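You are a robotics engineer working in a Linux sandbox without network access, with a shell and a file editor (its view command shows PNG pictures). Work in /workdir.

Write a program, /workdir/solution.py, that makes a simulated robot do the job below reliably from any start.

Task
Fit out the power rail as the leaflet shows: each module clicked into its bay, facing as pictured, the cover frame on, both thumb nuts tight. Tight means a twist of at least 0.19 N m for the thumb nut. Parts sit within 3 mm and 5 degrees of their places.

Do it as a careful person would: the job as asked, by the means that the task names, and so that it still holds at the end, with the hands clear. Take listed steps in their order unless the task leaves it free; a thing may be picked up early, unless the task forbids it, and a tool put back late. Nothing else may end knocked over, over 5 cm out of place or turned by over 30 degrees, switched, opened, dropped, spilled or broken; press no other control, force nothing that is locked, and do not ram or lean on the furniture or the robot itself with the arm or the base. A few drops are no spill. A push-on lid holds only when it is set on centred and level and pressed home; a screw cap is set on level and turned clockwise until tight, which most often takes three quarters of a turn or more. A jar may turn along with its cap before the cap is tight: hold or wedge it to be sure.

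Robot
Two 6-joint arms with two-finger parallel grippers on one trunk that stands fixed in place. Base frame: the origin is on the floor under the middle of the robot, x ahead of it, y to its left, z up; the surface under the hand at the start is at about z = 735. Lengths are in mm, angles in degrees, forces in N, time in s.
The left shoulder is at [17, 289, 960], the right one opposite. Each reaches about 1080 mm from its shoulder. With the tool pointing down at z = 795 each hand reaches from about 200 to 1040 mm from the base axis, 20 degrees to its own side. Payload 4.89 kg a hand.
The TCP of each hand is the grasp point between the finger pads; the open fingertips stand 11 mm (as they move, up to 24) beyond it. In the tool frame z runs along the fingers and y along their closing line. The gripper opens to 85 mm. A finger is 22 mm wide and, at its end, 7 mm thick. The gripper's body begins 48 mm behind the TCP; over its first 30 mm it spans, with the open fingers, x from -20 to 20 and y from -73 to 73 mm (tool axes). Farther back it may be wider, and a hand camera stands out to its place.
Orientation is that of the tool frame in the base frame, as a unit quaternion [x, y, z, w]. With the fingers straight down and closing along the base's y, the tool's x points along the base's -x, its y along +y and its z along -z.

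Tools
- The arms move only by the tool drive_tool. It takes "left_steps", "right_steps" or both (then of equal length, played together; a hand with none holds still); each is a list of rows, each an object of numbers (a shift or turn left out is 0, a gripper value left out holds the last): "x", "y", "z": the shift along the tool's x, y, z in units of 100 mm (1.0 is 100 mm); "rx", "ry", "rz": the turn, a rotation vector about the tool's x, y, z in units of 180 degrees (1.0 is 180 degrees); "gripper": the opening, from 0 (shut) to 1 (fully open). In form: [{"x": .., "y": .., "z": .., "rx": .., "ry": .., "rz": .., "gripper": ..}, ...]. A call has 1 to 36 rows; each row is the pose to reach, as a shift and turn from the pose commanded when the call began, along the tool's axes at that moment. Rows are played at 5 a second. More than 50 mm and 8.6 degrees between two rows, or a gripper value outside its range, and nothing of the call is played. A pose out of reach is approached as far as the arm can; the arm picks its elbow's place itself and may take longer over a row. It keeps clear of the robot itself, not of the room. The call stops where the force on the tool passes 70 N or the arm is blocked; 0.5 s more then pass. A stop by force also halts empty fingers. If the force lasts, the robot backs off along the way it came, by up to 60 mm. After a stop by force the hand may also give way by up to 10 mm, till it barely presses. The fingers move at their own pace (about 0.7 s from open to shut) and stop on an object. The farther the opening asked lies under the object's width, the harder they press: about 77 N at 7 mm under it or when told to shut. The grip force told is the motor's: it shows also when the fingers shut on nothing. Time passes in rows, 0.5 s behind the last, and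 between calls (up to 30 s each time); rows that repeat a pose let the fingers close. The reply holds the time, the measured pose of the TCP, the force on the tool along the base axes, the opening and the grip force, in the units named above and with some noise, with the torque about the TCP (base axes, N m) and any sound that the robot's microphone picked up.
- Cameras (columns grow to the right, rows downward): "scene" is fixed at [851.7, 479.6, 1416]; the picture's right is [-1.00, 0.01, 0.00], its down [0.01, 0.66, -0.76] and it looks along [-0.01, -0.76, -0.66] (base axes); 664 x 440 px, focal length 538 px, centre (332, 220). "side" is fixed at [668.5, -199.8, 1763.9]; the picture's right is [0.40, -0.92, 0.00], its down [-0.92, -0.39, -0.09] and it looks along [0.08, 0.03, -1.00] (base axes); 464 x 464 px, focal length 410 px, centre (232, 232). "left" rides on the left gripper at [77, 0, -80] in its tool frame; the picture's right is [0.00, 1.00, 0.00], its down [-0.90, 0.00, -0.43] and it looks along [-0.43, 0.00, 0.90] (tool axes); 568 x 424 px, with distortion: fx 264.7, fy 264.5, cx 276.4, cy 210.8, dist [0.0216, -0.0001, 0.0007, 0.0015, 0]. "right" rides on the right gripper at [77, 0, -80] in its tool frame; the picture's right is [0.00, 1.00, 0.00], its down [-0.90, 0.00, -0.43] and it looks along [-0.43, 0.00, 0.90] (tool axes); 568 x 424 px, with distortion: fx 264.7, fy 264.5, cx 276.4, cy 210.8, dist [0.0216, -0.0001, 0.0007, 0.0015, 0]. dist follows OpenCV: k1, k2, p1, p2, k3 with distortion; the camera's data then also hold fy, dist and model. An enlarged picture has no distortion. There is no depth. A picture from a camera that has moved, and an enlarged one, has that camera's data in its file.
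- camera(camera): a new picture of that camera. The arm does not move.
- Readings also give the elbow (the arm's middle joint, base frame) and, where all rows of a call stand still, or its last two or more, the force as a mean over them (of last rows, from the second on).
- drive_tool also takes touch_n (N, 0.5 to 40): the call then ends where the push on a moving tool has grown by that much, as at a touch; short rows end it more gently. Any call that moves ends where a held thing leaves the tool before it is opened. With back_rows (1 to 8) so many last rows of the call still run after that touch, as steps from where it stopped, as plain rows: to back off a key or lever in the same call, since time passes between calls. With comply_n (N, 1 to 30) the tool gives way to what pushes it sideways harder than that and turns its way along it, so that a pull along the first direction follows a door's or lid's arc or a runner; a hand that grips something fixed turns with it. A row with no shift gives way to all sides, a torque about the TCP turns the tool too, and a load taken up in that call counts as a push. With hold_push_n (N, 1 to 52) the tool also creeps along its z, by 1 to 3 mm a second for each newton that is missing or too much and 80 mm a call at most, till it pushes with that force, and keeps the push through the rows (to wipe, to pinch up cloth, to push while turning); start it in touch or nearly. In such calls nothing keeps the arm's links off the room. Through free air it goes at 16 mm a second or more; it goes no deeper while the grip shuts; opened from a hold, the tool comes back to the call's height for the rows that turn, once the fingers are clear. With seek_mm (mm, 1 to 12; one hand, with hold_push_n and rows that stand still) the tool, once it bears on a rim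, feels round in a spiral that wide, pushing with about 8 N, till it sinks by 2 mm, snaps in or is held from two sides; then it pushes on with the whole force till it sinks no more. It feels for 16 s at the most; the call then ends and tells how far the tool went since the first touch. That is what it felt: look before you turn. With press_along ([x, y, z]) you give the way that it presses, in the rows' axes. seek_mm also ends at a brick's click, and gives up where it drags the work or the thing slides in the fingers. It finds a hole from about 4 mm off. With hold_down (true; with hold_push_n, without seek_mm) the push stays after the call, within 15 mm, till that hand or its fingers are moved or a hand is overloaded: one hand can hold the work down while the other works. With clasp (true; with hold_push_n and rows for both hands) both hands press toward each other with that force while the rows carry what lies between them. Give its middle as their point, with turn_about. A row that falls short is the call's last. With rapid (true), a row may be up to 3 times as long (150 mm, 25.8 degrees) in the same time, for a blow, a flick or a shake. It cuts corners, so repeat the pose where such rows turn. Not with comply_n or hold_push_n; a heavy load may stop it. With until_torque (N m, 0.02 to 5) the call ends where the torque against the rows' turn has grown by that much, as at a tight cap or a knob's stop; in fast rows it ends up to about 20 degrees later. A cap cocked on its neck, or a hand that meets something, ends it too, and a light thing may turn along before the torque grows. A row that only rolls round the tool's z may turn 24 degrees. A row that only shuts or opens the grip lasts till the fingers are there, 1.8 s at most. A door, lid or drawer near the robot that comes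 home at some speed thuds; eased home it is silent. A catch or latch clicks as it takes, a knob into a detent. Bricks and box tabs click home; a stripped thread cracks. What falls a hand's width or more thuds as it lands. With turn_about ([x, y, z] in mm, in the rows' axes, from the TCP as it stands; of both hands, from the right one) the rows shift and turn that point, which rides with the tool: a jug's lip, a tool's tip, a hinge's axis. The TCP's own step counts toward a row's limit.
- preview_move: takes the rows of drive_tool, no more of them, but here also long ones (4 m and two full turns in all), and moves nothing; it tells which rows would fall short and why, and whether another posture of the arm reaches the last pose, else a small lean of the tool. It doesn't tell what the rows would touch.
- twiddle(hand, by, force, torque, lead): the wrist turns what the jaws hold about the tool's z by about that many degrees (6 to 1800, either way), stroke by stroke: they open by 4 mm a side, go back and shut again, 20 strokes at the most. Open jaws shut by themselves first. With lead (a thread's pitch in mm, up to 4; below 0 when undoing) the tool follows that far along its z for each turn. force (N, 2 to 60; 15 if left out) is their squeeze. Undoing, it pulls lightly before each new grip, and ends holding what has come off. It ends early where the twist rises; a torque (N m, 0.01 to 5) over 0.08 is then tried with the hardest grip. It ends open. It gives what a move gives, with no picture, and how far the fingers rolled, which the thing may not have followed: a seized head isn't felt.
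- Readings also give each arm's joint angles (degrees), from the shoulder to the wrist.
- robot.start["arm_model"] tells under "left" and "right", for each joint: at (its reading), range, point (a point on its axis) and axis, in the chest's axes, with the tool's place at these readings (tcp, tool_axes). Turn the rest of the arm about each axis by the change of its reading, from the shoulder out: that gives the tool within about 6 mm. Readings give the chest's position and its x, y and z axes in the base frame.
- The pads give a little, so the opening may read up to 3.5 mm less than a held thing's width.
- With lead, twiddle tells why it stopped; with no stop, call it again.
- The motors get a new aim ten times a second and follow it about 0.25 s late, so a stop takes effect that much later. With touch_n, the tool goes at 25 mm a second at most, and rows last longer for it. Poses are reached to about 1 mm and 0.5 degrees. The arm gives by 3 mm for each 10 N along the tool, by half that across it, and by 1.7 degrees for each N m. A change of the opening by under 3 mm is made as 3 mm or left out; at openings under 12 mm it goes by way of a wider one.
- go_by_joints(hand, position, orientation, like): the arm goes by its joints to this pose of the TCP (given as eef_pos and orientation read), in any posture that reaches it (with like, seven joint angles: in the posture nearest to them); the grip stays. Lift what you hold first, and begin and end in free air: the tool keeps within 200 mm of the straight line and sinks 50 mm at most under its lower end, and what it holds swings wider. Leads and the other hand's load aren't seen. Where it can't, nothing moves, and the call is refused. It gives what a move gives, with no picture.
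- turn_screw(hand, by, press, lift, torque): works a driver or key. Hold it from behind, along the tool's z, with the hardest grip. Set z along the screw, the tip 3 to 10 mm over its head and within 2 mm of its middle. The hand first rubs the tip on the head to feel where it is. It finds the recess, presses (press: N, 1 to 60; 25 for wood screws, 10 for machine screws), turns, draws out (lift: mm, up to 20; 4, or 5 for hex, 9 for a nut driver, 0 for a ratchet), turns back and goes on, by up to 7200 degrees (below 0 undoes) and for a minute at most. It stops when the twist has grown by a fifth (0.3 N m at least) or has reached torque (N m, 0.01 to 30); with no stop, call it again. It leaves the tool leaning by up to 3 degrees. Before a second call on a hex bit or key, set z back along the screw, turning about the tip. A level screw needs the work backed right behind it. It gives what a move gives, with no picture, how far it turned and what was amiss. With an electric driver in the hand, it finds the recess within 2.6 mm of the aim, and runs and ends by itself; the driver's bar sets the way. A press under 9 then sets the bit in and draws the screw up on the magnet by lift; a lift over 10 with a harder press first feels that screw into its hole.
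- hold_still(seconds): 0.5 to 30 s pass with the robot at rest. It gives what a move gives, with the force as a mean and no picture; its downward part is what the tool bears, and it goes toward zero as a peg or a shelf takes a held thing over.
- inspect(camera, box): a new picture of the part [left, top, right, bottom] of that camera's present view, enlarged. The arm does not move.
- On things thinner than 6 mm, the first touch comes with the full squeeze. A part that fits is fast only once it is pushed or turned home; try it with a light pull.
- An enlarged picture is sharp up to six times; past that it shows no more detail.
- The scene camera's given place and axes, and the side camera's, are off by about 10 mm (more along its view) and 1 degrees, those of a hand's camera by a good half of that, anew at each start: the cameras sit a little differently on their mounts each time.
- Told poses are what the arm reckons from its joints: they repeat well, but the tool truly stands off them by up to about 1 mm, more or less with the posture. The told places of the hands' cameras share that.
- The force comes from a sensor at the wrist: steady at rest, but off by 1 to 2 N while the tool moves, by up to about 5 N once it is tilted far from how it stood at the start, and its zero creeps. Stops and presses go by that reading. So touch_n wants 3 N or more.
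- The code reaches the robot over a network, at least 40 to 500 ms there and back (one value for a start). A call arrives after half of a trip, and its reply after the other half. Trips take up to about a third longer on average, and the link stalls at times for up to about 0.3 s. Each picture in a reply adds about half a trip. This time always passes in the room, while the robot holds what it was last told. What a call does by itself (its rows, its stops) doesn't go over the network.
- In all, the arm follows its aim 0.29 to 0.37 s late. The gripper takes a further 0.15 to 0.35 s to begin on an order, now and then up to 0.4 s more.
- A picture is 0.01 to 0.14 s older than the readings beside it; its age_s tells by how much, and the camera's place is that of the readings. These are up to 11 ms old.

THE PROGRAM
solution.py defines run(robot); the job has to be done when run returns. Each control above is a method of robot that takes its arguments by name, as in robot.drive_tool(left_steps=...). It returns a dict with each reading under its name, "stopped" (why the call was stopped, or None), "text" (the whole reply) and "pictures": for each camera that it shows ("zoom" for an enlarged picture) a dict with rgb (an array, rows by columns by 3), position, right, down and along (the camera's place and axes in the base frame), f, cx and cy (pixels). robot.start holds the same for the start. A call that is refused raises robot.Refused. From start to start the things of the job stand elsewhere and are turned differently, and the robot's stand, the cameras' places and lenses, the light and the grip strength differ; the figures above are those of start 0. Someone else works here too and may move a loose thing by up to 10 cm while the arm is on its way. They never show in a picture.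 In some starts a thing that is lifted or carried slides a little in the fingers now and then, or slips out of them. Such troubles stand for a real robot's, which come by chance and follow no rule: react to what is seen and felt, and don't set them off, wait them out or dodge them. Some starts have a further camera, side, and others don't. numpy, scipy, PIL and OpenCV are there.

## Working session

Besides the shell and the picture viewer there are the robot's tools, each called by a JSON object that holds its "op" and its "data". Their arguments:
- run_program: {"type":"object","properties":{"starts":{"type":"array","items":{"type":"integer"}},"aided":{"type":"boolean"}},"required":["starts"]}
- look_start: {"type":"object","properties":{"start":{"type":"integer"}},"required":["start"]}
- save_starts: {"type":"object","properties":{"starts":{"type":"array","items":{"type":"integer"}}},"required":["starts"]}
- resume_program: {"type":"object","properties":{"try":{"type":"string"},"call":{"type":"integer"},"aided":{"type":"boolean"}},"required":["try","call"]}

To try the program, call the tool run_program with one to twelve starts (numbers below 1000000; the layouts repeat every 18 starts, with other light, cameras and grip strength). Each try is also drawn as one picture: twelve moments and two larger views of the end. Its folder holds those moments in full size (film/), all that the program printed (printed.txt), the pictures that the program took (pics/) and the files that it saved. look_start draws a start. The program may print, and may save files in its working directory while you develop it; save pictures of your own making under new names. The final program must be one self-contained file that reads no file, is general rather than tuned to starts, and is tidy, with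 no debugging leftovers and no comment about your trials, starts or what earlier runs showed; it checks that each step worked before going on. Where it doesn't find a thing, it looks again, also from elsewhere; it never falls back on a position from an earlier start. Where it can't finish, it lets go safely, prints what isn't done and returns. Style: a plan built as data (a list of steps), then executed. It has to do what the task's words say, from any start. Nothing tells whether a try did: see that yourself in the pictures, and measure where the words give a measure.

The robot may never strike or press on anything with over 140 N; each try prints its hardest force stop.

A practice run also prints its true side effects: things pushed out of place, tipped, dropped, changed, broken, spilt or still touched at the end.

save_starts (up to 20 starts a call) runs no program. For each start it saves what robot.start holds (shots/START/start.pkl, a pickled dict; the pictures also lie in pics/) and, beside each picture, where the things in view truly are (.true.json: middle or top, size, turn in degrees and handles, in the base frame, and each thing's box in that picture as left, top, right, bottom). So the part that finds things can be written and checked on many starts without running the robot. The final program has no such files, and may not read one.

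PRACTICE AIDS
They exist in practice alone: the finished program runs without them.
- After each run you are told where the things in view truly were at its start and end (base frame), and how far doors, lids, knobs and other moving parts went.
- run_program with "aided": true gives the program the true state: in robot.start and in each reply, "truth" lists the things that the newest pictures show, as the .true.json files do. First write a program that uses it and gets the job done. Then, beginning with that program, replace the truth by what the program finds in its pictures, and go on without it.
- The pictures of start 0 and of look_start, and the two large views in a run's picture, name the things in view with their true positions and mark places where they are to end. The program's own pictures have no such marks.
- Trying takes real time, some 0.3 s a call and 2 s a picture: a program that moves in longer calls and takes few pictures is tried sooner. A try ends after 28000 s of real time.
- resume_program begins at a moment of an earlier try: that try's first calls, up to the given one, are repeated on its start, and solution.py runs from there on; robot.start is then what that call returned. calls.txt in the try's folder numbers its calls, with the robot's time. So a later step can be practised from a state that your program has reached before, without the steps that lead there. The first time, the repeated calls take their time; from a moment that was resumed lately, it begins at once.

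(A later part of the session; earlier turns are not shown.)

```bash
cd /workdir && ls -la && cat base.py && cat dev.py && cat truth.py
```

```text
total 88
drwxr-xr-x  7 agent agent 4096 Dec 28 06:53 .
drwxr-xr-x 22 root  root  4096 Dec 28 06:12 ..
-rw-r--r--  1 agent agent 3498 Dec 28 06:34 base.py
-rw-r--r--  1 agent agent 1690 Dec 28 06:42 dev.py
-rw-r--r--  1 agent agent 3011 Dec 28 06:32 fit1.py
-rw-r--r--  1 agent agent 3142 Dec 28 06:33 fit2.py
-rw-r--r--  1 agent agent  312 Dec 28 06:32 m0.npy
-rw-r--r--  1 agent agent  312 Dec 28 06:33 m1.npy
-rw-r--r--  1 agent agent  882 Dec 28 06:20 mont.py
drwxr-xr-x  2 agent agent 4096 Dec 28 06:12 pics
drwxr-xr-x  9 agent agent 4096 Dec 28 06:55 runs
drwxr-xr-x 20 agent agent 4096 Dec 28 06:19 shots
-rw-r--r--  1 agent agent 5316 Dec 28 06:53 solution.py
drwxr-xr-x  3 agent agent 4096 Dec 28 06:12 start0
-rw-r--r--  1 agent agent  758 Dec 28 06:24 t1.py
-rw-r--r--  1 agent agent 1626 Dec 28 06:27 t2.py
-rw-r--r--  1 agent agent 1948 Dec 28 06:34 t3.py
-rw-r--r--  1 agent agent 1534 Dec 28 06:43 t4.py
-rw-r--r--  1 agent agent 1818 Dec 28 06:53 t5.py
-rw-r--r--  1 agent agent  699 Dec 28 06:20 truth.py
drwxr-xr-x  2 agent agent 4096 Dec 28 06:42 v
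import numpy as np, pickle, time
from scipy.spatial.transform import Rotation as Rot
def rv(v): return Rot.from_rotvec(np.radians(np.asarray(v,float))).as_matrix()
def ori(yaw,lean=0,side=0):
    # yaw 0: tool x along -x base ; lean about closing axis (tip outward for +)
    return rv([0,0,yaw])@np.diag([-1.,1,-1])@rv([0,-lean,0])@rv([side,0,0])
class A:
    def __init__(s,robot): s.r=robot; s.last=robot.start; s.log=[]
    def pose(s,h): return np.array(s.last[h+'_eef_pos']),Rot.from_quat(s.last[h+'_orientation']).as_matrix()
    def call(s,name,**k):
        t=time.time(); r=getattr(s.r,name)(**k)
        if 'left_eef_pos' in r: s.last=r
        s.log.append((name,k,r)); s.dt=time.time()-t
        return r
    def rows(s,h,p,R,step=40,ang=8,grip=None):
        p0,R0=s.pose(h); d=R0.T@(np.array(p)-p0); w=np.degrees(Rot.from_matrix(R0.T@R).as_rotvec())
        n=int(max(1,np.ceil(np.linalg.norm(d)/step),np.ceil(np.linalg.norm(w)/ang)))
        out=[]
        for i in range(1,n+1):
            a=i/n; row=dict(zip(('x','y','z','rx','ry','rz'),[*map(float,d*a/100),*map(float,w*a/180)]))
            if grip is not None: row['gripper']=grip/85
            out.append(row)
        return out
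    def move(s,h,p,R=None,step=40,ang=8,grip=None,hold=0,**k):
        if R is None: R=s.pose(h)[1]
        rows=s.rows(h,p,R,step,ang,grip); rows+=[rows[-1]]*hold
        r=s.call('drive_tool',**{h+'_steps':rows},**k)
        q,Q=s.pose(h)
        print('move',h,np.round(p,1),'err',np.round(q-p,1),round(np.degrees(Rot.from_matrix(Q.T@R).magnitude()),2),'F',r[h+'_ft_force'],'w',r[h+'_grip_width'],'stop',r['stopped'],'t',r['time_s'],'real',round(s.dt,1),list(r['pictures']),r[h+'_joint angles'])
        return r
    def grip(s,h,w,n=5):
        r=s.call('drive_tool',**{h+'_steps':[{'gripper':w/85}]*n}); print('grip',w,r[h+'_grip_width'],r[h+'_grip_force'],r[h+'_ft_force'],r['stopped']); return r
    def save(s,f='log.pkl'): pickle.dump((s.r.start,s.log),open(f,'wb'))
def ik(h,p,R):
    s=1 if h=='right' else -1
    B=np.array([60,-420*s,960.]); z=R[:,2]; W=np.array(p)-242*z-B
    r=np.hypot(W[0],W[1]); psi=np.arctan2(W[1],W[0])-s*np.arcsin(min(1,133.3/r))
    u=np.array([np.cos(psi),np.sin(psi),0]); v=np.array([-u[1],u[0],0]); e=np.cross(z,v); e/=np.linalg.norm(e)
    P=W-100*e; a,b=P@u,P[2]; c=(a*a+b*b-425**2-392.2**2)/(2*425*392.2)
    if c>1: return None
    q4=np.arccos(c); q2=np.arctan2(a,b)-np.arctan2(392.2*np.sin(q4),425+392.2*np.cos(q4))
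    q5=q2+q4+np.pi/2-np.arctan2(e@u,e[2]); q6=np.arccos(s*z@v)
    q7=s*np.arctan2(np.cross(-e,R[:,0])@z,-e@R[:,0])
    return np.degrees([s*psi,q2,0,q4,q5,q6,q7])
def view(t,R,d,up=0):
    al=R@np.array([-.43,0,.903]); dn=R@np.array([-.903,0,-.43])
    return np.array(t)-d*al+up*dn-R@np.array([77,0,-80])
def go(a,h,p,R,fine=False,**k):
    q=ik(h,p,R)
    if q is None or q[3]<8: print('IK!',p,q)
    r=a.move(h,p,R,hold=2,**k)
    if fine: r=a.move(h,p,R,hold=2)
    return r
def tr(a,cam='scene',names=('module','rail','frame','nut')):
    r=a.call('camera',camera=cam)
    for t in r['truth']:
        if any(n in t['name'] for n in names): print('   T',t['name'],t['centre'],t['yaw'],t['tilt'])
    return r['truth']
def step(a,h,dz,**k):
    R=a.pose(h)[1]; d=R.T@[0,0,-dz]/100
    r=a.call('drive_tool',**{h+'_steps':[dict(x=d[0],y=d[1],z=d[2])]*3},**k)
    print('step',r[h+'_eef_pos'],r[h+'_ft_force'],r[h+'_moment'],r[h+'_grip_width'],r['stopped'],{k:v for k,v in r.items() if 'sound' in k or 'heard' in k}); return r
import numpy as np, pickle, cv2
from scipy.spatial.transform import Rotation as Rot
from scipy.ndimage import map_coordinates
from scipy.optimize import least_squares
from PIL import Image
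def rv(v): return Rot.from_rotvec(np.radians(np.asarray(v,float))).as_matrix()
def loadlog(run):
    st,log=pickle.load(open(f'runs/{run}/log.pkl','rb')); last=st; out=[]
    for name,k,r in log:
        if 'left_eef_pos' in r: last=r
        for c,p in r['pictures'].items():
            p=dict(p); p['cam']=k.get('camera',c); p['kind']=c; p['state']=last; p['truth']=r.get('truth'); out.append(p)
    return st,log,out
def campose(p,m=np.zeros(6)):
    R=np.stack([p['right'],p['down'],p['along']],1); u,_,vt=np.linalg.svd(R); R=u@vt
    return p['position']+R@m[:3],R@rv(m[3:])
def proj(p,X,m=np.zeros(6)):
    c,R=campose(p,m); Y=(X-c)@R; x=Y[...,0]/Y[...,2]; y=Y[...,1]/Y[...,2]
    if 'dist' in p:
        k1,k2,p1,p2,k3=p['dist']; r2=x*x+y*y; k=1+r2*(k1+r2*(k2+r2*k3))
        x,y=x*k+2*p1*x*y+p2*(r2+2*x*x),y*k+p1*(r2+2*y*y)+2*p2*x*y
    return np.stack([p['f']*x+p['cx'],p.get('fy',p['f'])*y+p['cy']],-1)
def rect(p,o,ex,ey,w,h,s,m=np.zeros(6),off=0):
    u=(np.arange(int(w*s))+.5)/s-w/2; v=(np.arange(int(h*s))+.5)/s-h/2
    X=np.array(o,float)+u[None,:,None]*np.array(ex,float)-v[:,None,None]*np.array(ey,float)
    q=(proj(p,X,m)+off).astype(np.float32)
    return cv2.remap(p['rgb'],q[...,0],q[...,1],cv2.INTER_CUBIC)
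def back(p,uv,z,m=np.zeros(6)):
    c,R=campose(p,m); x=np.array([(uv[0]-p['cx'])/p['f'],(uv[1]-p['cy'])/p['f']])
    if 'dist' in p: x=x/(1+p['dist'][0]*(x@x))
    d=R@[*x,1]; return c+d*(z-c[2])/d[2]
def shot(s): return pickle.load(open(f'shots/{s}/start.pkl','rb'))
import json,glob,pickle
def truth(s):
    T={}
    for f in sorted(glob.glob(f'shots/{s}/pics/*.true.json')):
        for t in json.load(open(f))['things']:
            T[(t['name'],tuple(t['centre']))]=t
    return list(T.values())
if __name__=='__main__':
  for s in range(18):
    d=pickle.load(open(f'shots/{s}/start.pkl','rb'))
    print('==',s,d['left_eef_pos'],d['right_eef_pos'],d['left_orientation'],d['right_orientation'],[k for k in d if isinstance(d[k],dict)], d['chest position'])
    for t in sorted(truth(s),key=lambda t:t['name']):
        if any(k in t['name'] for k in('module','rail','frame','nut')): print('  ',t['name'].ljust(22),t['centre'],t['yaw'],t['tilt'],t['foot_top_z'])
```

```bash
cd /workdir && cat fit1.py fit2.py; ls runs; ls shots/0 shots/0/pics; cat mont.py
```

```text
from dev import *
st,log,P=loadlog('004_start0')
V=[p for p in P if p['cam']=='right'][:13]
names='pitch sl sw zf bay bayw zt L W zb BL BW'.split()
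d0=np.array([49,30,12,751,45,45,775,352,58,749,360,84.])
def rectpts(cx,cy,z,l,w,n,m):
    X=[];N=[]
    for s in(-1,1):
        for t in np.linspace(-.4,.4,n): X.append([cx+t*l,cy+s*w/2,z]);N.append([0,s,0])
        for t in np.linspace(-.35,.35,m): X.append([cx+s*l/2,cy+t*w,z]);N.append([s,0,0])
    return np.array(X),np.array(N,float)
def model(d):
    pitch,sl,sw,zf,bay,bayw,zt,L,W,zb,BL,BW=d
    X=[];N=[];K=[];B=[]
    for i in range(6):
        c=(i-2.5)*pitch
        for k,a in ((0,rectpts(c,0,zf,sl,sw,8,4)),(1,rectpts(c,0,zt,bay,bayw,6,6))):
            X.append(a[0]);N.append(a[1]);K+=[k]*len(a[0]);B+=[c]*len(a[0])
    for k,a in ((2,rectpts(0,0,zt,L,W,30,8)),(3,rectpts(0,0,zb,BL,BW,30,2))):
        X.append(a[0]);N.append(a[1]);K+=[k]*len(a[0]);B+=[0]*len(a[0])
    return np.vstack(X),np.vstack(N),np.array(K),np.array(B)
def world(X,x): return X@rv([0,0,-90+x[2]]).T+[923+x[0],-165+x[1],0]
x=np.r_[np.zeros(3),np.zeros(6),d0,0,0]
def pr(p,X,x): return proj(p,X,x[3:9])+(x[-2:] if 'dist' in p else -0.5)
for rad in (5,4,3,3,2,1.2,1,1,1):
    obs=[]
    X,N,K,B=model(x[9:-2]); Xw=world(X,x); Tw=np.cross([0,0,1],N)@rv([0,0,-90]).T; Nw=N@rv([0,0,-90]).T
    for p in V:
        c,R=campose(p,x[3:9]); cl=(c-[923,-165,0])@rv([0,0,-90]); u=pr(p,Xw,x); t=pr(p,Xw+Tw*.5,x)-u; sc=np.linalg.norm(t,axis=1)*2; t/=np.linalg.norm(t,axis=1)[:,None]; n=np.c_[-t[:,1],t[:,0]]
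        n*=np.sign(((pr(p,Xw+Nw*.5,x)-u)*n).sum(1))[:,None]
        h=X+(cl-X)*((x[15]-X[:,2])/(cl[2]-X[:,2]))[:,None]
        vis=np.where(K==0,(abs(h[:,0]-B)<20)&(abs(h[:,1])<20),True)&np.where(K==3,(abs(h[:,0])>180)|(abs(h[:,1])>33),True)
        H,W=p['rgb'].shape[:2]; vis&=(u[:,0]>8)&(u[:,0]<W-8)&(u[:,1]>8)&(u[:,1]<H-8)
        if 'dist' in p: vis&=~((u[:,1]>272)&((u[:,0]<195)|(u[:,0]>370)))
        if rad>2.5: vis&=(K==0)|(K==3)
        g=cv2.GaussianBlur(p['rgb'].astype(np.float32).mean(2),(0,0),.7)
        s=np.linspace(-1,1,41)[None]*(rad*sc)[:,None]
        f=lambda o: map_coordinates(g,[u[:,1,None]+(s+o)*n[:,1,None],u[:,0,None]+(s+o)*n[:,0,None]],order=1)
        G=f(.7)-f(-.7); G=np.where(((K==0)|(K==3))[:,None],G,abs(G)); j=G.argmax(1); vis&=(G.max(1)>8)&(j>0)&(j<40)
        e=u+n*s[np.arange(len(s)),j][:,None]
        obs.append((p,vis,e[vis],n[vis],sc[vis]))
    def res(x):
        Xw=world(model(x[9:-2])[0],x)
        return np.concatenate([((pr(p,Xw[v],x)-e)*n).sum(1)/sc for p,v,e,n,sc in obs]+[(x[9:-2]-d0)*.02,x[-2:]*.02,(x[-4:-2]-d0[-2:])*5])
    r=least_squares(res,x,loss='soft_l1',f_scale=.2); x=r.x
    print(np.round(x[:9],2),dict(zip(names,np.round(x[9:-2],2).tolist())),x[-2:],np.median(abs(r.fun)),len(r.fun))
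for p,v,e,n,sc in obs:
    rr=((pr(p,world(model(x[9:-2])[0],x)[v],x)-e)*n).sum(1)/sc
    if len(rr): print(p['kind'],len(rr),np.round(np.linalg.lstsq(n,rr,rcond=None)[0],2),np.round(np.median(abs(rr)),2))
np.save('m0.npy',x)
from dev import *
st,log,P=loadlog('004_start0')
V=[p for p in P if p['cam']=='right'][:13]
for p in V:
    s=p['state']; Rt=Rot.from_quat(s['right_orientation']).as_matrix(); p['position']=s['right_eef_pos']+Rt@[77,0,-80]
names='pitch sl sw zf bay bayw zt L W zb BL BW'.split()
d0=np.array([49,30,12,751,45,45,775,352,58,749,360,84.])
def rectpts(cx,cy,z,l,w,n,m):
    X=[];N=[]
    for s in(-1,1):
        for t in np.linspace(-.4,.4,n): X.append([cx+t*l,cy+s*w/2,z]);N.append([0,s,0])
        for t in np.linspace(-.35,.35,m): X.append([cx+s*l/2,cy+t*w,z]);N.append([s,0,0])
    return np.array(X),np.array(N,float)
def model(d):
    pitch,sl,sw,zf,bay,bayw,zt,L,W,zb,BL,BW=d
    X=[];N=[];K=[];B=[]
    for i in range(6):
        c=(i-2.5)*pitch
        for k,a in ((0,rectpts(c,0,zf,sl,sw,8,4)),(1,rectpts(c,0,zt,bay,bayw,6,6))):
            X.append(a[0]);N.append(a[1]);K+=[k]*len(a[0]);B+=[c]*len(a[0])
    for k,a in ((2,rectpts(0,0,zt,L,W,30,8)),(3,rectpts(0,0,zb,BL,BW,30,2))):
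        X.append(a[0]);N.append(a[1]);K+=[k]*len(a[0]);B+=[0]*len(a[0])
    return np.vstack(X),np.vstack(N),np.array(K),np.array(B)
def world(X,x): return X@rv([0,0,-90+x[2]]).T+[923+x[0],-165+x[1],0]
x=np.r_[np.zeros(3),np.zeros(6),d0,0,0]
def pr(p,X,x): return proj(p,X,x[3:9])+(x[-2:] if 'dist' in p else -0.5)
for rad in (5,4,3,3,2,1.2,1,1,1):
    obs=[]
    X,N,K,B=model(x[9:-2]); Xw=world(X,x); Tw=np.cross([0,0,1],N)@rv([0,0,-90]).T; Nw=N@rv([0,0,-90]).T
    for p in V:
        c,R=campose(p,x[3:9]); cl=(c-[923,-165,0])@rv([0,0,-90]); u=pr(p,Xw,x); t=pr(p,Xw+Tw*.5,x)-u; sc=np.linalg.norm(t,axis=1)*2; t/=np.linalg.norm(t,axis=1)[:,None]; n=np.c_[-t[:,1],t[:,0]]
        n*=np.sign(((pr(p,Xw+Nw*.5,x)-u)*n).sum(1))[:,None]
        h=X+(cl-X)*((x[15]-X[:,2])/(cl[2]-X[:,2]))[:,None]
        vis=np.where(K==0,(abs(h[:,0]-B)<20)&(abs(h[:,1])<20),True)&np.where(K==3,(abs(h[:,0])>180)|(abs(h[:,1])>33),True)
        H,W=p['rgb'].shape[:2]; vis&=(u[:,0]>8)&(u[:,0]<W-8)&(u[:,1]>8)&(u[:,1]<H-8)
        if 'dist' in p: vis&=~((u[:,1]>272)&((u[:,0]<195)|(u[:,0]>370)))
        if rad>2.5: vis&=(K==0)|(K==3)
        g=cv2.GaussianBlur(p['rgb'].astype(np.float32).mean(2),(0,0),.7)
        s=np.linspace(-1,1,41)[None]*(rad*sc)[:,None]
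        f=lambda o: map_coordinates(g,[u[:,1,None]+(s+o)*n[:,1,None],u[:,0,None]+(s+o)*n[:,0,None]],order=1)
        G=f(.7)-f(-.7); G=np.where(((K==0)|(K==3))[:,None],G,abs(G)); j=G.argmax(1); vis&=(G.max(1)>8)&(j>0)&(j<40)
        e=u+n*s[np.arange(len(s)),j][:,None]
        obs.append((p,vis,e[vis],n[vis],sc[vis]))
    def res(x):
        Xw=world(model(x[9:-2])[0],x)
        return np.concatenate([((pr(p,Xw[v],x)-e)*n).sum(1)/sc for p,v,e,n,sc in obs]+[(x[9:-2]-d0)*.02,x[-2:]*.02,(x[-4:-2]-d0[-2:])*5])
    r=least_squares(res,x,loss='soft_l1',f_scale=.2); x=r.x
    print(np.round(x[:9],2),dict(zip(names,np.round(x[9:-2],2).tolist())),x[-2:],np.median(abs(r.fun)),len(r.fun))
for p,v,e,n,sc in obs:
    rr=((pr(p,world(model(x[9:-2])[0],x)[v],x)-e)*n).sum(1)/sc
    if len(rr): print(p['kind'],len(rr),np.round(np.linalg.lstsq(n,rr,rcond=None)[0],2),np.round(np.median(abs(rr)),2))
np.save('m1.npy',x)
002_start4
003_start0
004_start0
005_start4
006_start1
006_start4
007_start4
shots/0:
pics
start.pkl

shots/0/pics:
000_left.json
000_left.png
000_left.true.json
000_right.json
000_right.png
000_right.true.json
000_scene.json
000_scene.png
000_scene.true.json
000_side.json
000_side.png
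000_side.true.json
import sys
from PIL import Image, ImageDraw
def mont(files,out,cols,scale=1.0,labels=None):
    ims=[Image.open(f).convert('RGB') if isinstance(f,str) else Image.fromarray(f) for f in files]
    ims=[i.resize((int(i.width*scale),int(i.height*scale)),Image.LANCZOS) if scale!=1 else i for i in ims]
    w=max(i.width for i in ims);h=max(i.height for i in ims)
    rows=(len(ims)+cols-1)//cols
    M=Image.new('RGB',(w*cols,h*rows))
    for k,i in enumerate(ims):
        M.paste(i,((k%cols)*w,(k//cols)*h))
        l=labels[k] if labels else (files[k][-34:] if isinstance(files[k],str) else str(k))
        d=ImageDraw.Draw(M); d.rectangle([(k%cols)*w,(k//cols)*h,(k%cols)*w+6*len(l)+4,(k//cols)*h+12],fill=(0,0,0)); d.text(((k%cols)*w+2,(k//cols)*h),l,fill=(255,255,0))
    M.save(out)
if __name__=='__main__':
    mont(sys.argv[4:],sys.argv[1],int(sys.argv[2]),float(sys.argv[3]))
```

```bash
cd /workdir && python3 truth.py | cut -c1-200; cat shots/0/pics/000_scene.true.json | head -c 2500
```

```text
== 0 [640.5, 89.3, 989.5] [632.9, -358.5, 1019.6] [0.001, 1.0, -0.001, 0.0] [0.0, 1.0, -0.002, 0.001] ['pictures', 'arm_model'] [-0.0, 0.1, 960.0]
   blue charger module    [734.0, -380.0, 759.0] -125.0 12 [735.0, 784.0]
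   cover frame            [1033.0, -165.0, 750.0] -90.0 0 [743.0, 757.0]
   green video module     [750.0, 61.0, 762.0] 108.0 0 [743.0, 781.0]
   power rail             [923.0, -165.0, 772.0] -90.0 0 [743.0, 801.0]
   red switch module      [667.0, -238.0, 754.0] -70.0 0 [735.0, 773.0]
   thumb nut              [757.0, -159.0, 751.0] 2.0 0 [743.0, 759.0]
   thumb nut              [814.0, -486.0, 743.0] -24.0 0 [735.0, 751.0]
   white outlet module    [811.0, -27.0, 762.0] -96.0 0 [743.0, 781.0]
   white outlet module    [975.0, -420.0, 762.0] -81.0 0 [743.0, 781.0]
   yellow network module  [865.0, 81.0, 762.0] -1.0 0 [743.0, 781.0]
== 1 [599.3, 104.9, 1086.6] [552.9, -432.3, 1030.1] [0.0, 1.0, 0.0, 0.0] [0.0, 1.0, 0.0, -0.001] ['pictures', 'arm_model'] [0.0, 0.1, 960.0]
   blue charger module    [930.0, -545.0, 754.0] -160.0 0 [735.0, 773.0]
   cover frame            [1033.0, -215.0, 750.0] -90.0 0 [743.0, 757.0]
   green video module     [736.0, -319.0, 760.0] 144.0 13 [735.0, 785.0]
   power rail             [923.0, -215.0, 772.0] -90.0 0 [743.0, 801.0]
   red switch module      [816.0, -72.0, 762.0] -90.0 0 [743.0, 781.0]
   thumb nut              [791.0, 1.0, 751.0] 87.0 0 [743.0, 759.0]
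   thumb nut              [1014.0, -471.0, 751.0] 131.0 0 [743.0, 759.0]
   white outlet module    [847.0, 18.0, 762.0] -107.0 0 [743.0, 781.0]
   white outlet module    [769.0, -492.0, 759.0] -164.0 12 [735.0, 783.0]
   yellow network module  [817.0, -199.0, 762.0] -25.0 0 [743.0, 781.0]
== 2 [554.9, 81.6, 1027.2] [491.4, -350.8, 1015.3] [-0.001, 1.0, 0.001, 0.0] [0.0, 1.0, 0.0, 0.0] ['pictures', 'arm_model'] [-0.0, 0.0, 960.0]
   blue charger module    [883.0, -517.0, 754.0] 171.0 0 [735.0, 773.0]
   cover frame            [1033.0, -165.0, 750.0] -90.0 0 [743.0, 757.0]
   green video module     [817.0, -375.0, 762.0] 33.0 0 [743.0, 781.0]
   power rail             [923.0, -165.0, 772.0] -90.0 0 [743.0, 801.0]
   red switch module      [770.0, -162.0, 762.0] 82.0 0 [743.0, 781.0]
   thumb nut              [664.0, -53.0, 743.0] -34.0 0 [735.0, 751.0]
   thumb nut              [977.0, -496.0, 743.0] -159.0 0 [735.0, 751.0]
   white outlet module    [843.0, 68.0, 762.0] 138.0 0 [743.0, 781.0]
   white outlet module    [922.0, -403.0, 762.0] 99.0 0 [743.0, 781.0]
   yellow network module  [728.0, -78.0, 758.0] -169.0 11 [735.0, 782.0]
== 3 [549.0, 112.3, 1071.7] [585.9, -448.3, 986.9] [0.0, 1.0, 0.0, 0.0] [0.0, 1.0, 0.0, 0.0] ['pictures', 'arm_model'] [0.1, -0.0, 959.9]
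   blue charger module    [736.0, -426.0, 760.0] 166.0 14 [735.0, 785.0]
   cover frame            [1007.0, -156.0, 750.0] 90.0 0 [743.0, 757.0]
   green video module     [703.0, -230.0, 754.0] -70.0 0 [735.0, 773.0]
   power rail             [923.0, -215.0, 772.0] -90.0 0 [743.0, 801.0]
   red switch module      [826.0, -166.0, 762.0] -17.0 0 [743.0, 781.0]
   thumb nut              [771.0, -16.0, 751.0] -160.0 0 [743.0, 759.0]
   thumb nut              [936.0, -552.0, 743.0] 168.0 0 [735.0, 751.0]
   white outlet module    [739.0, -124.0, 760.0] -53.0 14 [735.0, 786.0]
   white outlet module    [682.0, -308.0, 754.0] -39.0 0 [735.0, 773.0]
   yellow network module  [829.0, -33.0, 762.0] 83.0 0 [743.0, 781.0]
== 4 [587.8, 91.7, 1017.2] [487.5, -470.5, 1065.2] [0.0, 1.0, 0.0, 0.0] [0.001, 1.0, 0.0, 0.001] ['pictures', 'arm_model'] [-0.2, 0.0, 959.9]
   blue charger module    [668.0, -200.0, 754.0] -97.0 0 [735.0, 773.0]
   cover frame            [1033.0, -265.0, 750.0] -90.0 0 [743.0, 757.0]
   green video module     [990.0, -30.0, 762.0] -29.0 0 [743.0, 781.0]
   power rail             [923.0, -265.0, 772.0] -90.0 0 [743.0, 801.0]
   red switch module      [831.0, -253.0, 762.0] 11.0 0 [743.0, 781.0]
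   thumb nut              [673.0, -141.0, 743.0] 72.0 0 [735.0, 751.0]
   thumb nut              [724.0, -479.0, 743.0] -78.0 0 [735.0, 751.0]
   white outlet module    [796.0, -30.0, 762.0] 35.0 0 [743.0, 781.0]
   white outlet module    [928.0, -562.0, 754.0] -127.0 0 [735.0, 773.0]
   yellow network module  [737.0, -236.0, 760.0] 129.0 13 [735.0, 785.0]
== 5 [544.2, 134.3, 1031.2] [659.6, -373.5, 1084.6] [0.0, 1.0, 0.0, 0.0] [0.0, 1.0, -0.001, 0.0] ['pictures', 'arm_model'] [0.1, -0.0, 959.9]
   blue charger module    [822.0, -255.0, 762.0] 11.0 0 [743.0, 781.0]
   cover frame            [1033.0, -165.0, 750.0] -90.0 0 [743.0, 757.0]
   green video module     [808.0, -66.0, 762.0] -61.0 0 [743.0, 781.0]
   power rail             [920.0, -107.0, 772.0] 87.0 0 [743.0, 801.0]
   red switch module      [722.0, -434.0, 758.0] -8.0 11 [735.0, 781.0]
   thumb nut              [648.0, 44.0, 743.0] -135.0 0 [735.0, 751.0]
   thumb nut              [897.0, -382.0, 751.0] 165.0 0 [743.0, 759.0]
   white outlet module    [798.0, 78.0, 762.0] -1.0 0 [743.0, 781.0]
   white outlet module    [819.0, -184.0, 762.0] -114.0 0 [743.0, 781.0]
   yellow network module  [701.0, -134.0, 754.0] -162.0 0 [735.0, 773.0]
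== 6 [548.5, 117.3, 1036.6] [478.4, -292.1, 993.1] [0.0, 1.0, 0.0, 0.001] [0.0, 1.0, 0.0, 0.0] ['pictures', 'arm_model'] [0.1, 0.0, 959.9]
   blue charger module    [877.0, -405.0, 762.0] -47.0 0 [743.0, 781.0]
   cover frame            [1033.0, -165.0, 750.0] -90.0 0 [743.0, 757.0]
   green video module     [784.0, -163.0, 762.0] 59.0 0 [743.0, 781.0]
   power rail             [923.0, -165.0, 772.0] -90.0 0 [743.0, 801.0]
   red switch module      [787.0, -246.0, 762.0] 118.0 0 [743.0, 781.0]
   thumb nut              [871.0, 76.0, 751.0] -95.0 0 [743.0, 759.0]
   thumb nut              [694.0, -290.0, 743.0] 74.0 0 [735.0, 751.0]
   white outlet module    [723.0, 13.0, 758.0] 94.0 11 [735.0, 781.0]
   white outlet module    [949.0, -438.0, 760.0] 68.0 13 [735.0, 785.0]
   yellow network module  [791.0, 29.0, 762.0] -82.0 0 [743.0, 781.0]
== 7 [641.8, 80.9, 996.9] [523.5, -313.0, 1025.5] [0.0, 1.0, 0.0, 0.0] [0.0, 1.0, 0.0, -0.001] ['pictures', 'arm_model'] [-0.0, 0.0, 960.1]
   blue charger module    [788.0, -109.0, 762.0] 150.0 0 [743.0, 781.0]
   cover frame            [1033.0, -165.0, 750.0] -90.0 0 [743.0, 757.0]
   green video module     [737.0, -297.0, 760.0] 143.0 13 [735.0, 785.0]
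   power rail             [923.0, -165.0, 772.0] -90.0 0 [743.0, 801.0]
   red switch module      [711.0, -211.0, 754.0] -149.0 0 [735.0, 773.0]
   thumb nut              [676.0, -124.0, 743.0] -98.0 0 [735.0, 751.0]
   thumb nut              [803.0, -333.0, 751.0] 129.0 0 [743.0, 759.0]
   white outlet module    [1019.0, 56.0, 762.0] -139.0 0 [743.0, 781.0]
   white outlet module    [820.0, -405.0, 762.0] 20.0 0 [743.0, 781.0]
   yellow network module  [716.0, 2.0, 754.0] -66.0 0 [735.0, 773.0]
== 8 [546.4, 125.2, 1049.3] [665.1, -355.5, 1021.8] [0.0, 1.0, 0.0, 0.0] [-0.001, 1.0, -0.002, 0.0] ['pictures', 'arm_model'] [-0.0, 0.0, 959.7]
   blue charger module    [988.0, -505.0, 754.0] 163.0 0 [735.0, 773.0]
   cover frame            [1040.0, -267.0, 750.0] -92.0 0 [743.0, 757.0]
   green video module     [878.0, -381.0, 762.0] -95.0 0 [743.0, 781.0]
   power rail             [923.0, -165.0, 772.0] -90.0 0 [743.0, 801.0]
   red switch module      [813.0, -195.0, 762.0] -36.0 0 [743.0, 781.0]
   thumb nut              [855.0, 66.0, 751.0] 131.0 0 [743.0, 759.0]
   thumb nut              [709.0, -94.0, 743.0] -136.0 0 [735.0, 751.0]
   white outlet module    [1015.0, 26.0, 762.0] 38.0 0 [743.0, 781.0]
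   white outlet module    [682.0, -227.0, 754.0] -119.0 0 [735.0, 773.0]
   yellow network module  [765.0, -43.0, 762.0] -177.0 0 [743.0, 781.0]
== 9 [654.6, 129.0, 1019.2] [463.8, -315.5, 991.0] [0.0, 1.0, 0.0, 0.0] [0.0, 1.0, 0.0, 0.001] ['pictures', 'arm_model'] [-0.0, 0.0, 960.0]
   blue charger module    [919.0, -466.0, 758.0] -135.0 9 [735.0, 782.0]
   cover frame            [1019.0, -176.0, 750.0] -87.0 0 [743.0, 757.0]
   green video module     [800.0, -229.0, 762.0] 49.0 0 [743.0, 781.0]
   power rail             [909.0, -182.0, 772.0] -87.0 0 [743.0, 801.0]
   red switch module      [772.0, -118.0, 762.0] 32.0 0 [743.0, 781.0]
   thumb nut              [850.0, 63.0, 751.0] -124.0 0 [743.0, 759.0]
   thumb nut              [741.0, -289.0, 751.0] 23.0 0 [743.0, 759.0]
   white outlet module    [791.0, -14.0, 762.0] -156.0 0 [743.0, 781.0]
   white outlet module    [824.0, -444.0, 762.0] 179.0 0 [743.0, 781.0]
   yellow network module  [707.0, -32.0, 759.0] 49.0 10 [735.0, 783.0]
== 10 [555.6, 71.5, 1040.3] [668.3, -411.9, 999.2] [0.0, 1.0, 0.0, 0.0] [0.0, 1.0, 0.0, 0.0] ['pictures', 'arm_model'] [-0.1, -0.2, 960.0]
   blue charger module    [699.0, -326.0, 754.0] 28.0 0 [735.0, 773.0]
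   cover frame            [1016.0, -388.0, 750.0] 90.0 0 [743.0, 757.0]
   green video module     [794.0, -6.0, 762.0] -76.0 0 [743.0, 781.0]
   power rail             [923.0, -215.0, 772.0] -90.0 0 [743.0, 801.0]
   red switch module      [849.0, -488.0, 760.0] 110.0 13 [735.0, 784.0]
   thumb nut              [984.0, 22.0, 751.0] 135.0 0 [743.0, 759.0]
   thumb nut              [951.0, -502.0, 743.0] 117.0 0 [735.0, 751.0]
   white outlet module    [735.0, -101.0, 759.0] 95.0 15 [735.0, 784.0]
   white outlet module    [686.0, -209.0, 754.0] -23.0 0 [735.0, 773.0]
   yellow network module  [721.0, 21.0, 758.0] 138.0 9 [735.0, 782.0]
== 11 [546.1, 126.7, 1003.7] [581.0, -370.1, 1041.1] [0.0, 1.0, 0.0, 0.0] [0.0, 1.0, -0.002, 0.001] ['pictures', 'arm_model'] [-0.2, -0.1, 959.8]
   blue charger module    [871.0, -456.0, 762.0] 77.0 0 [743.0, 781.0]
   cover frame            [1030.0, -214.0, 750.0] -90.0 0 [743.0, 757.0]
   green video module     [808.0, -332.0, 762.0] -54.0 0 [743.0, 781.0]
   power rail             [920.0, -214.0, 772.0] -90.0 0 [743.0, 801.0]
   red switch module      [731.0, -165.0, 759.0] 69.0 13 [735.0, 784.0]
   thumb nut              [678.0, -79.0, 743.0] 102.0 0 [735.0, 751.0]
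   thumb nut              [966.0, -438.0, 751.0] -1.0 0 [743.0, 759.0]
   white outlet module    [781.0, 25.0, 762.0] -156.0 0 [743.0, 781.0]
   white outlet module    [795.0, -426.0, 762.0] -164.0 0 [743.0, 781.0]
   yellow network module  [805.0, -95.0, 762.0] -90.0 0 [743.0, 781.0]
== 12 [607.0, 152.2, 1080.0] [439.8, -347.4, 1029.1] [0.0, 1.0, 0.0, -0.001] [0.0, 1.0, 0.001, 0.001] ['pictures', 'arm_model'] [0.1, 0.0, 960.1]
   blue charger module    [758.0, -417.0, 762.0] -162.0 0 [743.0, 781.0]
   cover frame            [1027.0, -212.0, 750.0] -92.0 0 [743.0, 757.0]
   green video module     [682.0, -290.0, 754.0] 41.0 0 [735.0, 773.0]
   power rail             [923.0, -165.0, 772.0] -90.0 0 [743.0, 801.0]
   red switch module      [838.0, -444.0, 758.0] 90.0 13 [735.0, 782.0]
   thumb nut              [755.0, 91.0, 751.0] -16.0 0 [743.0, 759.0]
   thumb nut              [961.0, -489.0, 743.0] -49.0 0 [735.0, 751.0]
   white outlet module    [653.0, -45.0, 754.0] -100.0 0 [735.0, 773.0]
   white outlet module    [814.0, 61.0, 762.0] -4.0 0 [743.0, 781.0]
   yellow network module  [833.0, -287.0, 762.0] 97.0 0 [743.0, 781.0]
== 13 [610.5, 106.0, 1020.8] [532.2, -287.4, 1004.2] [0.001, 1.0, 0.0, 0.001] [0.0, 1.0, 0.0, 0.0] ['pictures', 'arm_model'] [-0.2, 0.0, 960.0]
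   blue charger module    [785.0, -452.0, 758.0] 130.0 9 [735.0, 782.0]
   cover frame            [1006.0, -174.0, 750.0] -92.0 0 [743.0, 757.0]
   green video module     [688.0, -46.0, 754.0] -101.0 0 [735.0, 773.0]
   power rail             [896.0, -170.0, 772.0] -92.0 0 [743.0, 801.0]
   red switch module      [702.0, -191.0, 758.0] -4.0 13 [735.0, 782.0]
   thumb nut              [910.0, 57.0, 751.0] -2.0 0 [743.0, 759.0]
   thumb nut              [863.0, -448.0, 743.0] -129.0 0 [735.0, 751.0]
   white outlet module    [706.0, 55.0, 758.0] 90.0 12 [735.0, 781.0]
   white outlet module    [702.0, -394.0, 760.0] 54.0 13 [735.0, 785.0]
   yellow network module  [795.0, 24.0, 762.0] 174.0 0 [743.0, 781.0]
== 14 [596.6, 93.1, 1006.1] [463.9, -314.0, 1081.8] [0.0, 1.0, 0.0, 0.0] [0.0, 1.0, 0.001, 0.0] ['pictures', 'arm_model'] [0.1, 0.0, 960.0]
   blue charger module    [967.0, -503.0, 754.0] -6.0 0 [735.0, 773.0]
   cover frame            [1033.0, -165.0, 750.0] -90.0 0 [743.0, 757.0]
   green video module     [694.0, -203.0, 754.0] -33.0 0 [735.0, 773.0]
   power rail             [923.0, -165.0, 772.0] -90.0 0 [743.0, 801.0]
   red switch module      [730.0, -418.0, 759.0] 49.0 10 [735.0, 783.0]
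   thumb nut              [898.0, 74.0, 751.0] -148.0 0 [743.0, 759.0]
   thumb nut              [816.0, -371.0, 751.0] 47.0 0 [743.0, 759.0]
   white outlet module    [1021.0, 62.0, 762.0] 70.0 0 [743.0, 781.0]
   white outlet module    [874.0, -394.0, 762.0] -97.0 0 [743.0, 781.0]
   yellow network module  [735.0, -124.0, 759.0] 97.0 15 [735.0, 784.0]
== 15 [520.1, 504.3, 1019.0] [558.9, -38.6, 1008.6] [0.0, 1.0, 0.0, 0.0] [0.0, 1.0, 0.0, 0.0] ['pictures', 'arm_model'] [-0.2, 0.1, 960.0]
   blue charger module    [825.0, 134.0, 754.0] 173.0 0 [735.0, 773.0]
   cover frame            [918.0, 543.0, 750.0] -45.0 0 [743.0, 757.0]
   green video module     [783.0, 396.0, 762.0] -151.0 0 [743.0, 781.0]
   power rail             [840.0, 465.0, 772.0] -45.0 0 [743.0, 801.0]
   red switch module      [869.0, 260.0, 762.0] -71.0 0 [743.0, 781.0]
   thumb nut              [693.0, 304.0, 743.0] -28.0 0 [735.0, 751.0]
   thumb nut              [763.0, 219.0, 743.0] 125.0 0 [735.0, 751.0]
   white outlet module    [626.0, 593.0, 762.0] -136.0 0 [743.0, 781.0]
   white outlet module    [1067.0, 234.0, 754.0] 152.0 0 [735.0, 773.0]
   yellow network module  [653.0, 370.0, 758.0] -122.0 12 [735.0, 781.0]
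== 16 [538.9, 152.7, 1085.0] [557.1, -295.7, 1079.1] [0.0, 1.0, 0.0, 0.0] [0.0, 1.0, 0.0, 0.0] ['pictures', 'arm_model'] [0.1, -0.2, 959.9]
   blue charger module    [999.0, -488.0, 754.0] 178.0 0 [735.0, 773.0]
   cover frame            [1033.0, -165.0, 750.0] -90.0 0 [743.0, 757.0]
   green video module     [996.0, 57.0, 762.0] -150.0 0 [743.0, 781.0]
   power rail             [923.0, -165.0, 772.0] -90.0 0 [743.0, 801.0]
   red switch module      [801.0, -104.0, 762.0] 69.0 0 [743.0, 781.0]
   thumb nut              [786.0, 46.0, 751.0] -22.0 0 [743.0, 759.0]
   thumb nut              [734.0, -309.0, 747.0] 87.0 90 [732.0, 763.0]
   white outlet module    [850.0, 59.0, 762.0] 179.0 0 [743.0, 781.0]
   white outlet module    [657.0, -199.0, 754.0] -169.0 0 [735.0, 773.0]
   yellow network module  [684.0, -46.0, 754.0] -98.0 0 [735.0, 773.0]
== 17 [605.0, 173.5, 1012.5] [567.4, -306.7, 1066.4] [0.0, 1.0, 0.0, 0.0] [0.0, 1.0, 0.0, -0.001] ['pictures', 'arm_model'] [-0.1, -0.1, 960.1]
   blue charger module    [931.0, -500.0, 754.0] -17.0 0 [735.0, 773.0]
   cover frame            [1042.0, -268.0, 750.0] 89.0 0 [743.0, 757.0]
   green video module     [760.0, -110.0, 762.0] 125.0 0 [743.0, 781.0]
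   power rail             [923.0, -165.0, 772.0] -90.0 0 [743.0, 801.0]
   red switch module      [758.0, -291.0, 762.0] 47.0 0 [743.0, 781.0]
   thumb nut              [881.0, 43.0, 751.0] -80.0 0 [743.0, 759.0]
   thumb nut              [751.0, -401.0, 751.0] -174.0 0 [743.0, 759.0]
   white outlet module    [939.0, 62.0, 762.0] -37.0 0 [743.0, 781.0]
   white outlet module    [780.0, -463.0, 754.0] 29.0 0 [735.0, 773.0]
   yellow network module  [792.0, 55.0, 762.0] 11.0 0 [743.0, 781.0]
{"time_s": 0.0, "things": [{"name": "power rail", "centre": [923.0, -165.0, 772.0], "size": [360.0, 84.0, 58.0], "yaw": -90.0, "tilt": 0, "foot_top_z": [743.0, 801.0], "box": [235, 176, 298, 347]}, {"name": "cover frame", "centre": [1033.0, -165.0, 750.0], "size": [352.0, 58.0, 14.0], "yaw": -90.0, "tilt": 0, "foot_top_z": [743.0, 757.0], "box": [167, 190, 235, 346]}, {"name": "red switch module", "centre": [667.0, -238.0, 754.0], "size": [44.0, 44.0, 38.0], "yaw": -70.0, "tilt": 0, "foot_top_z": [735.0, 773.0], "box": [397, 208, 431, 243]}, {"name": "white outlet module", "centre": [811.0, -27.0, 762.0], "size": [44.0, 44.0, 38.0], "yaw": -96.0, "tilt": 0, "foot_top_z": [743.0, 781.0], "box": [323, 296, 355, 336]}, {"name": "white outlet module", "centre": [975.0, -420.0, 762.0], "size": [44.0, 44.0, 38.0], "yaw": -81.0, "tilt": 0, "foot_top_z": [743.0, 781.0], "box": [240, 149, 265, 178]}, {"name": "blue charger module", "centre": [734.0, -380.0, 759.0], "size": [44.0, 44.0, 38.0], "yaw": -125.0, "tilt": 12, "foot_top_z": [735.0, 784.0], "box": [355, 160, 388, 192]}, {"name": "yellow network module", "centre": [865.0, 81.0, 762.0], "size": [44.0, 44.0, 38.0], "yaw": -1.0, "tilt": 0, "foot_top_z": [743.0, 781.0], "box": [284, 358, 318, 401]}, {"name": "green video module", "centre":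 [750.0, 61.0, 762.0], "size": [44.0, 44.0, 38.0], "yaw": 108.0, "tilt": 0, "foot_top_z": [743.0, 781.0], "box": [364, 342, 407, 390]}, {"name": "thumb nut", "centre": [757.0, -159.0, 751.0], "size": [26.0, 26.0, 16.0], "yaw": 2.0, "tilt": 0, "foot_top_z": [743.0, 759.0], "box": [360, 250, 375, 264]}, {"name": "thumb nut", "centre": [814.0, -486.0, 743.0], "size": [26.0, 26.0, 16.0], "yaw": -24.0, "tilt": 0, "foot_top_z": [735.0, 751.0], "box": [325, 147, 336, 158]}, {"name": "red porch", "centre": [788.0, 162.0, 761.0], "size": [54.0, 24.0, 37.0], "yaw": -90.0, "tilt": 0, "foot_top_z": [743.0, 780.0], "box": [352, 409, 374, 440]}, {"name": "mast", "centre": [783.0, 233.0, 768.0], "size": [24.0, 24.0, 50.0], "yaw": 0.0, "tilt": 0, "foot_top_z": [743.0, 793.0]}, {"name": "green roof", "centre": [866.0, 152.0, 748.0], "size": [50.0, 50.0, 10.0], "yaw": -90.0, "tilt": 0, "foot_top_z": [743.0, 753.0], "box": [280, 414, 320, 440]}, {"name": "site sign", "centre": [818.0, 295.0, 762.0], "size": [42.0, 6.0, 38.0], "yaw": -90.0, "tilt": 0, "foot_top_z": [743.0, 781.0]}, {"name": "white roof", "centre": [856.0, 233.0, 748.0], "size": [50.0, 50.0, 10.0], "yaw": -90.0, "tilt": 0, "foot_to
```

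```bash
cd /workdir && python3 mont.py v/scenes_a.png 3 1.0 $(for i in 0 1 2 3 4 5 6 7 8; do echo shots/$i/pics/000_scene.png; done); python3 mont.py v/scenes_b.png 3 1.0 $(for i in 9 10 11 12 13 14 15 16 17; do echo shots/$i/pics/000_scene.png; done)
```

```text
(no output)
```

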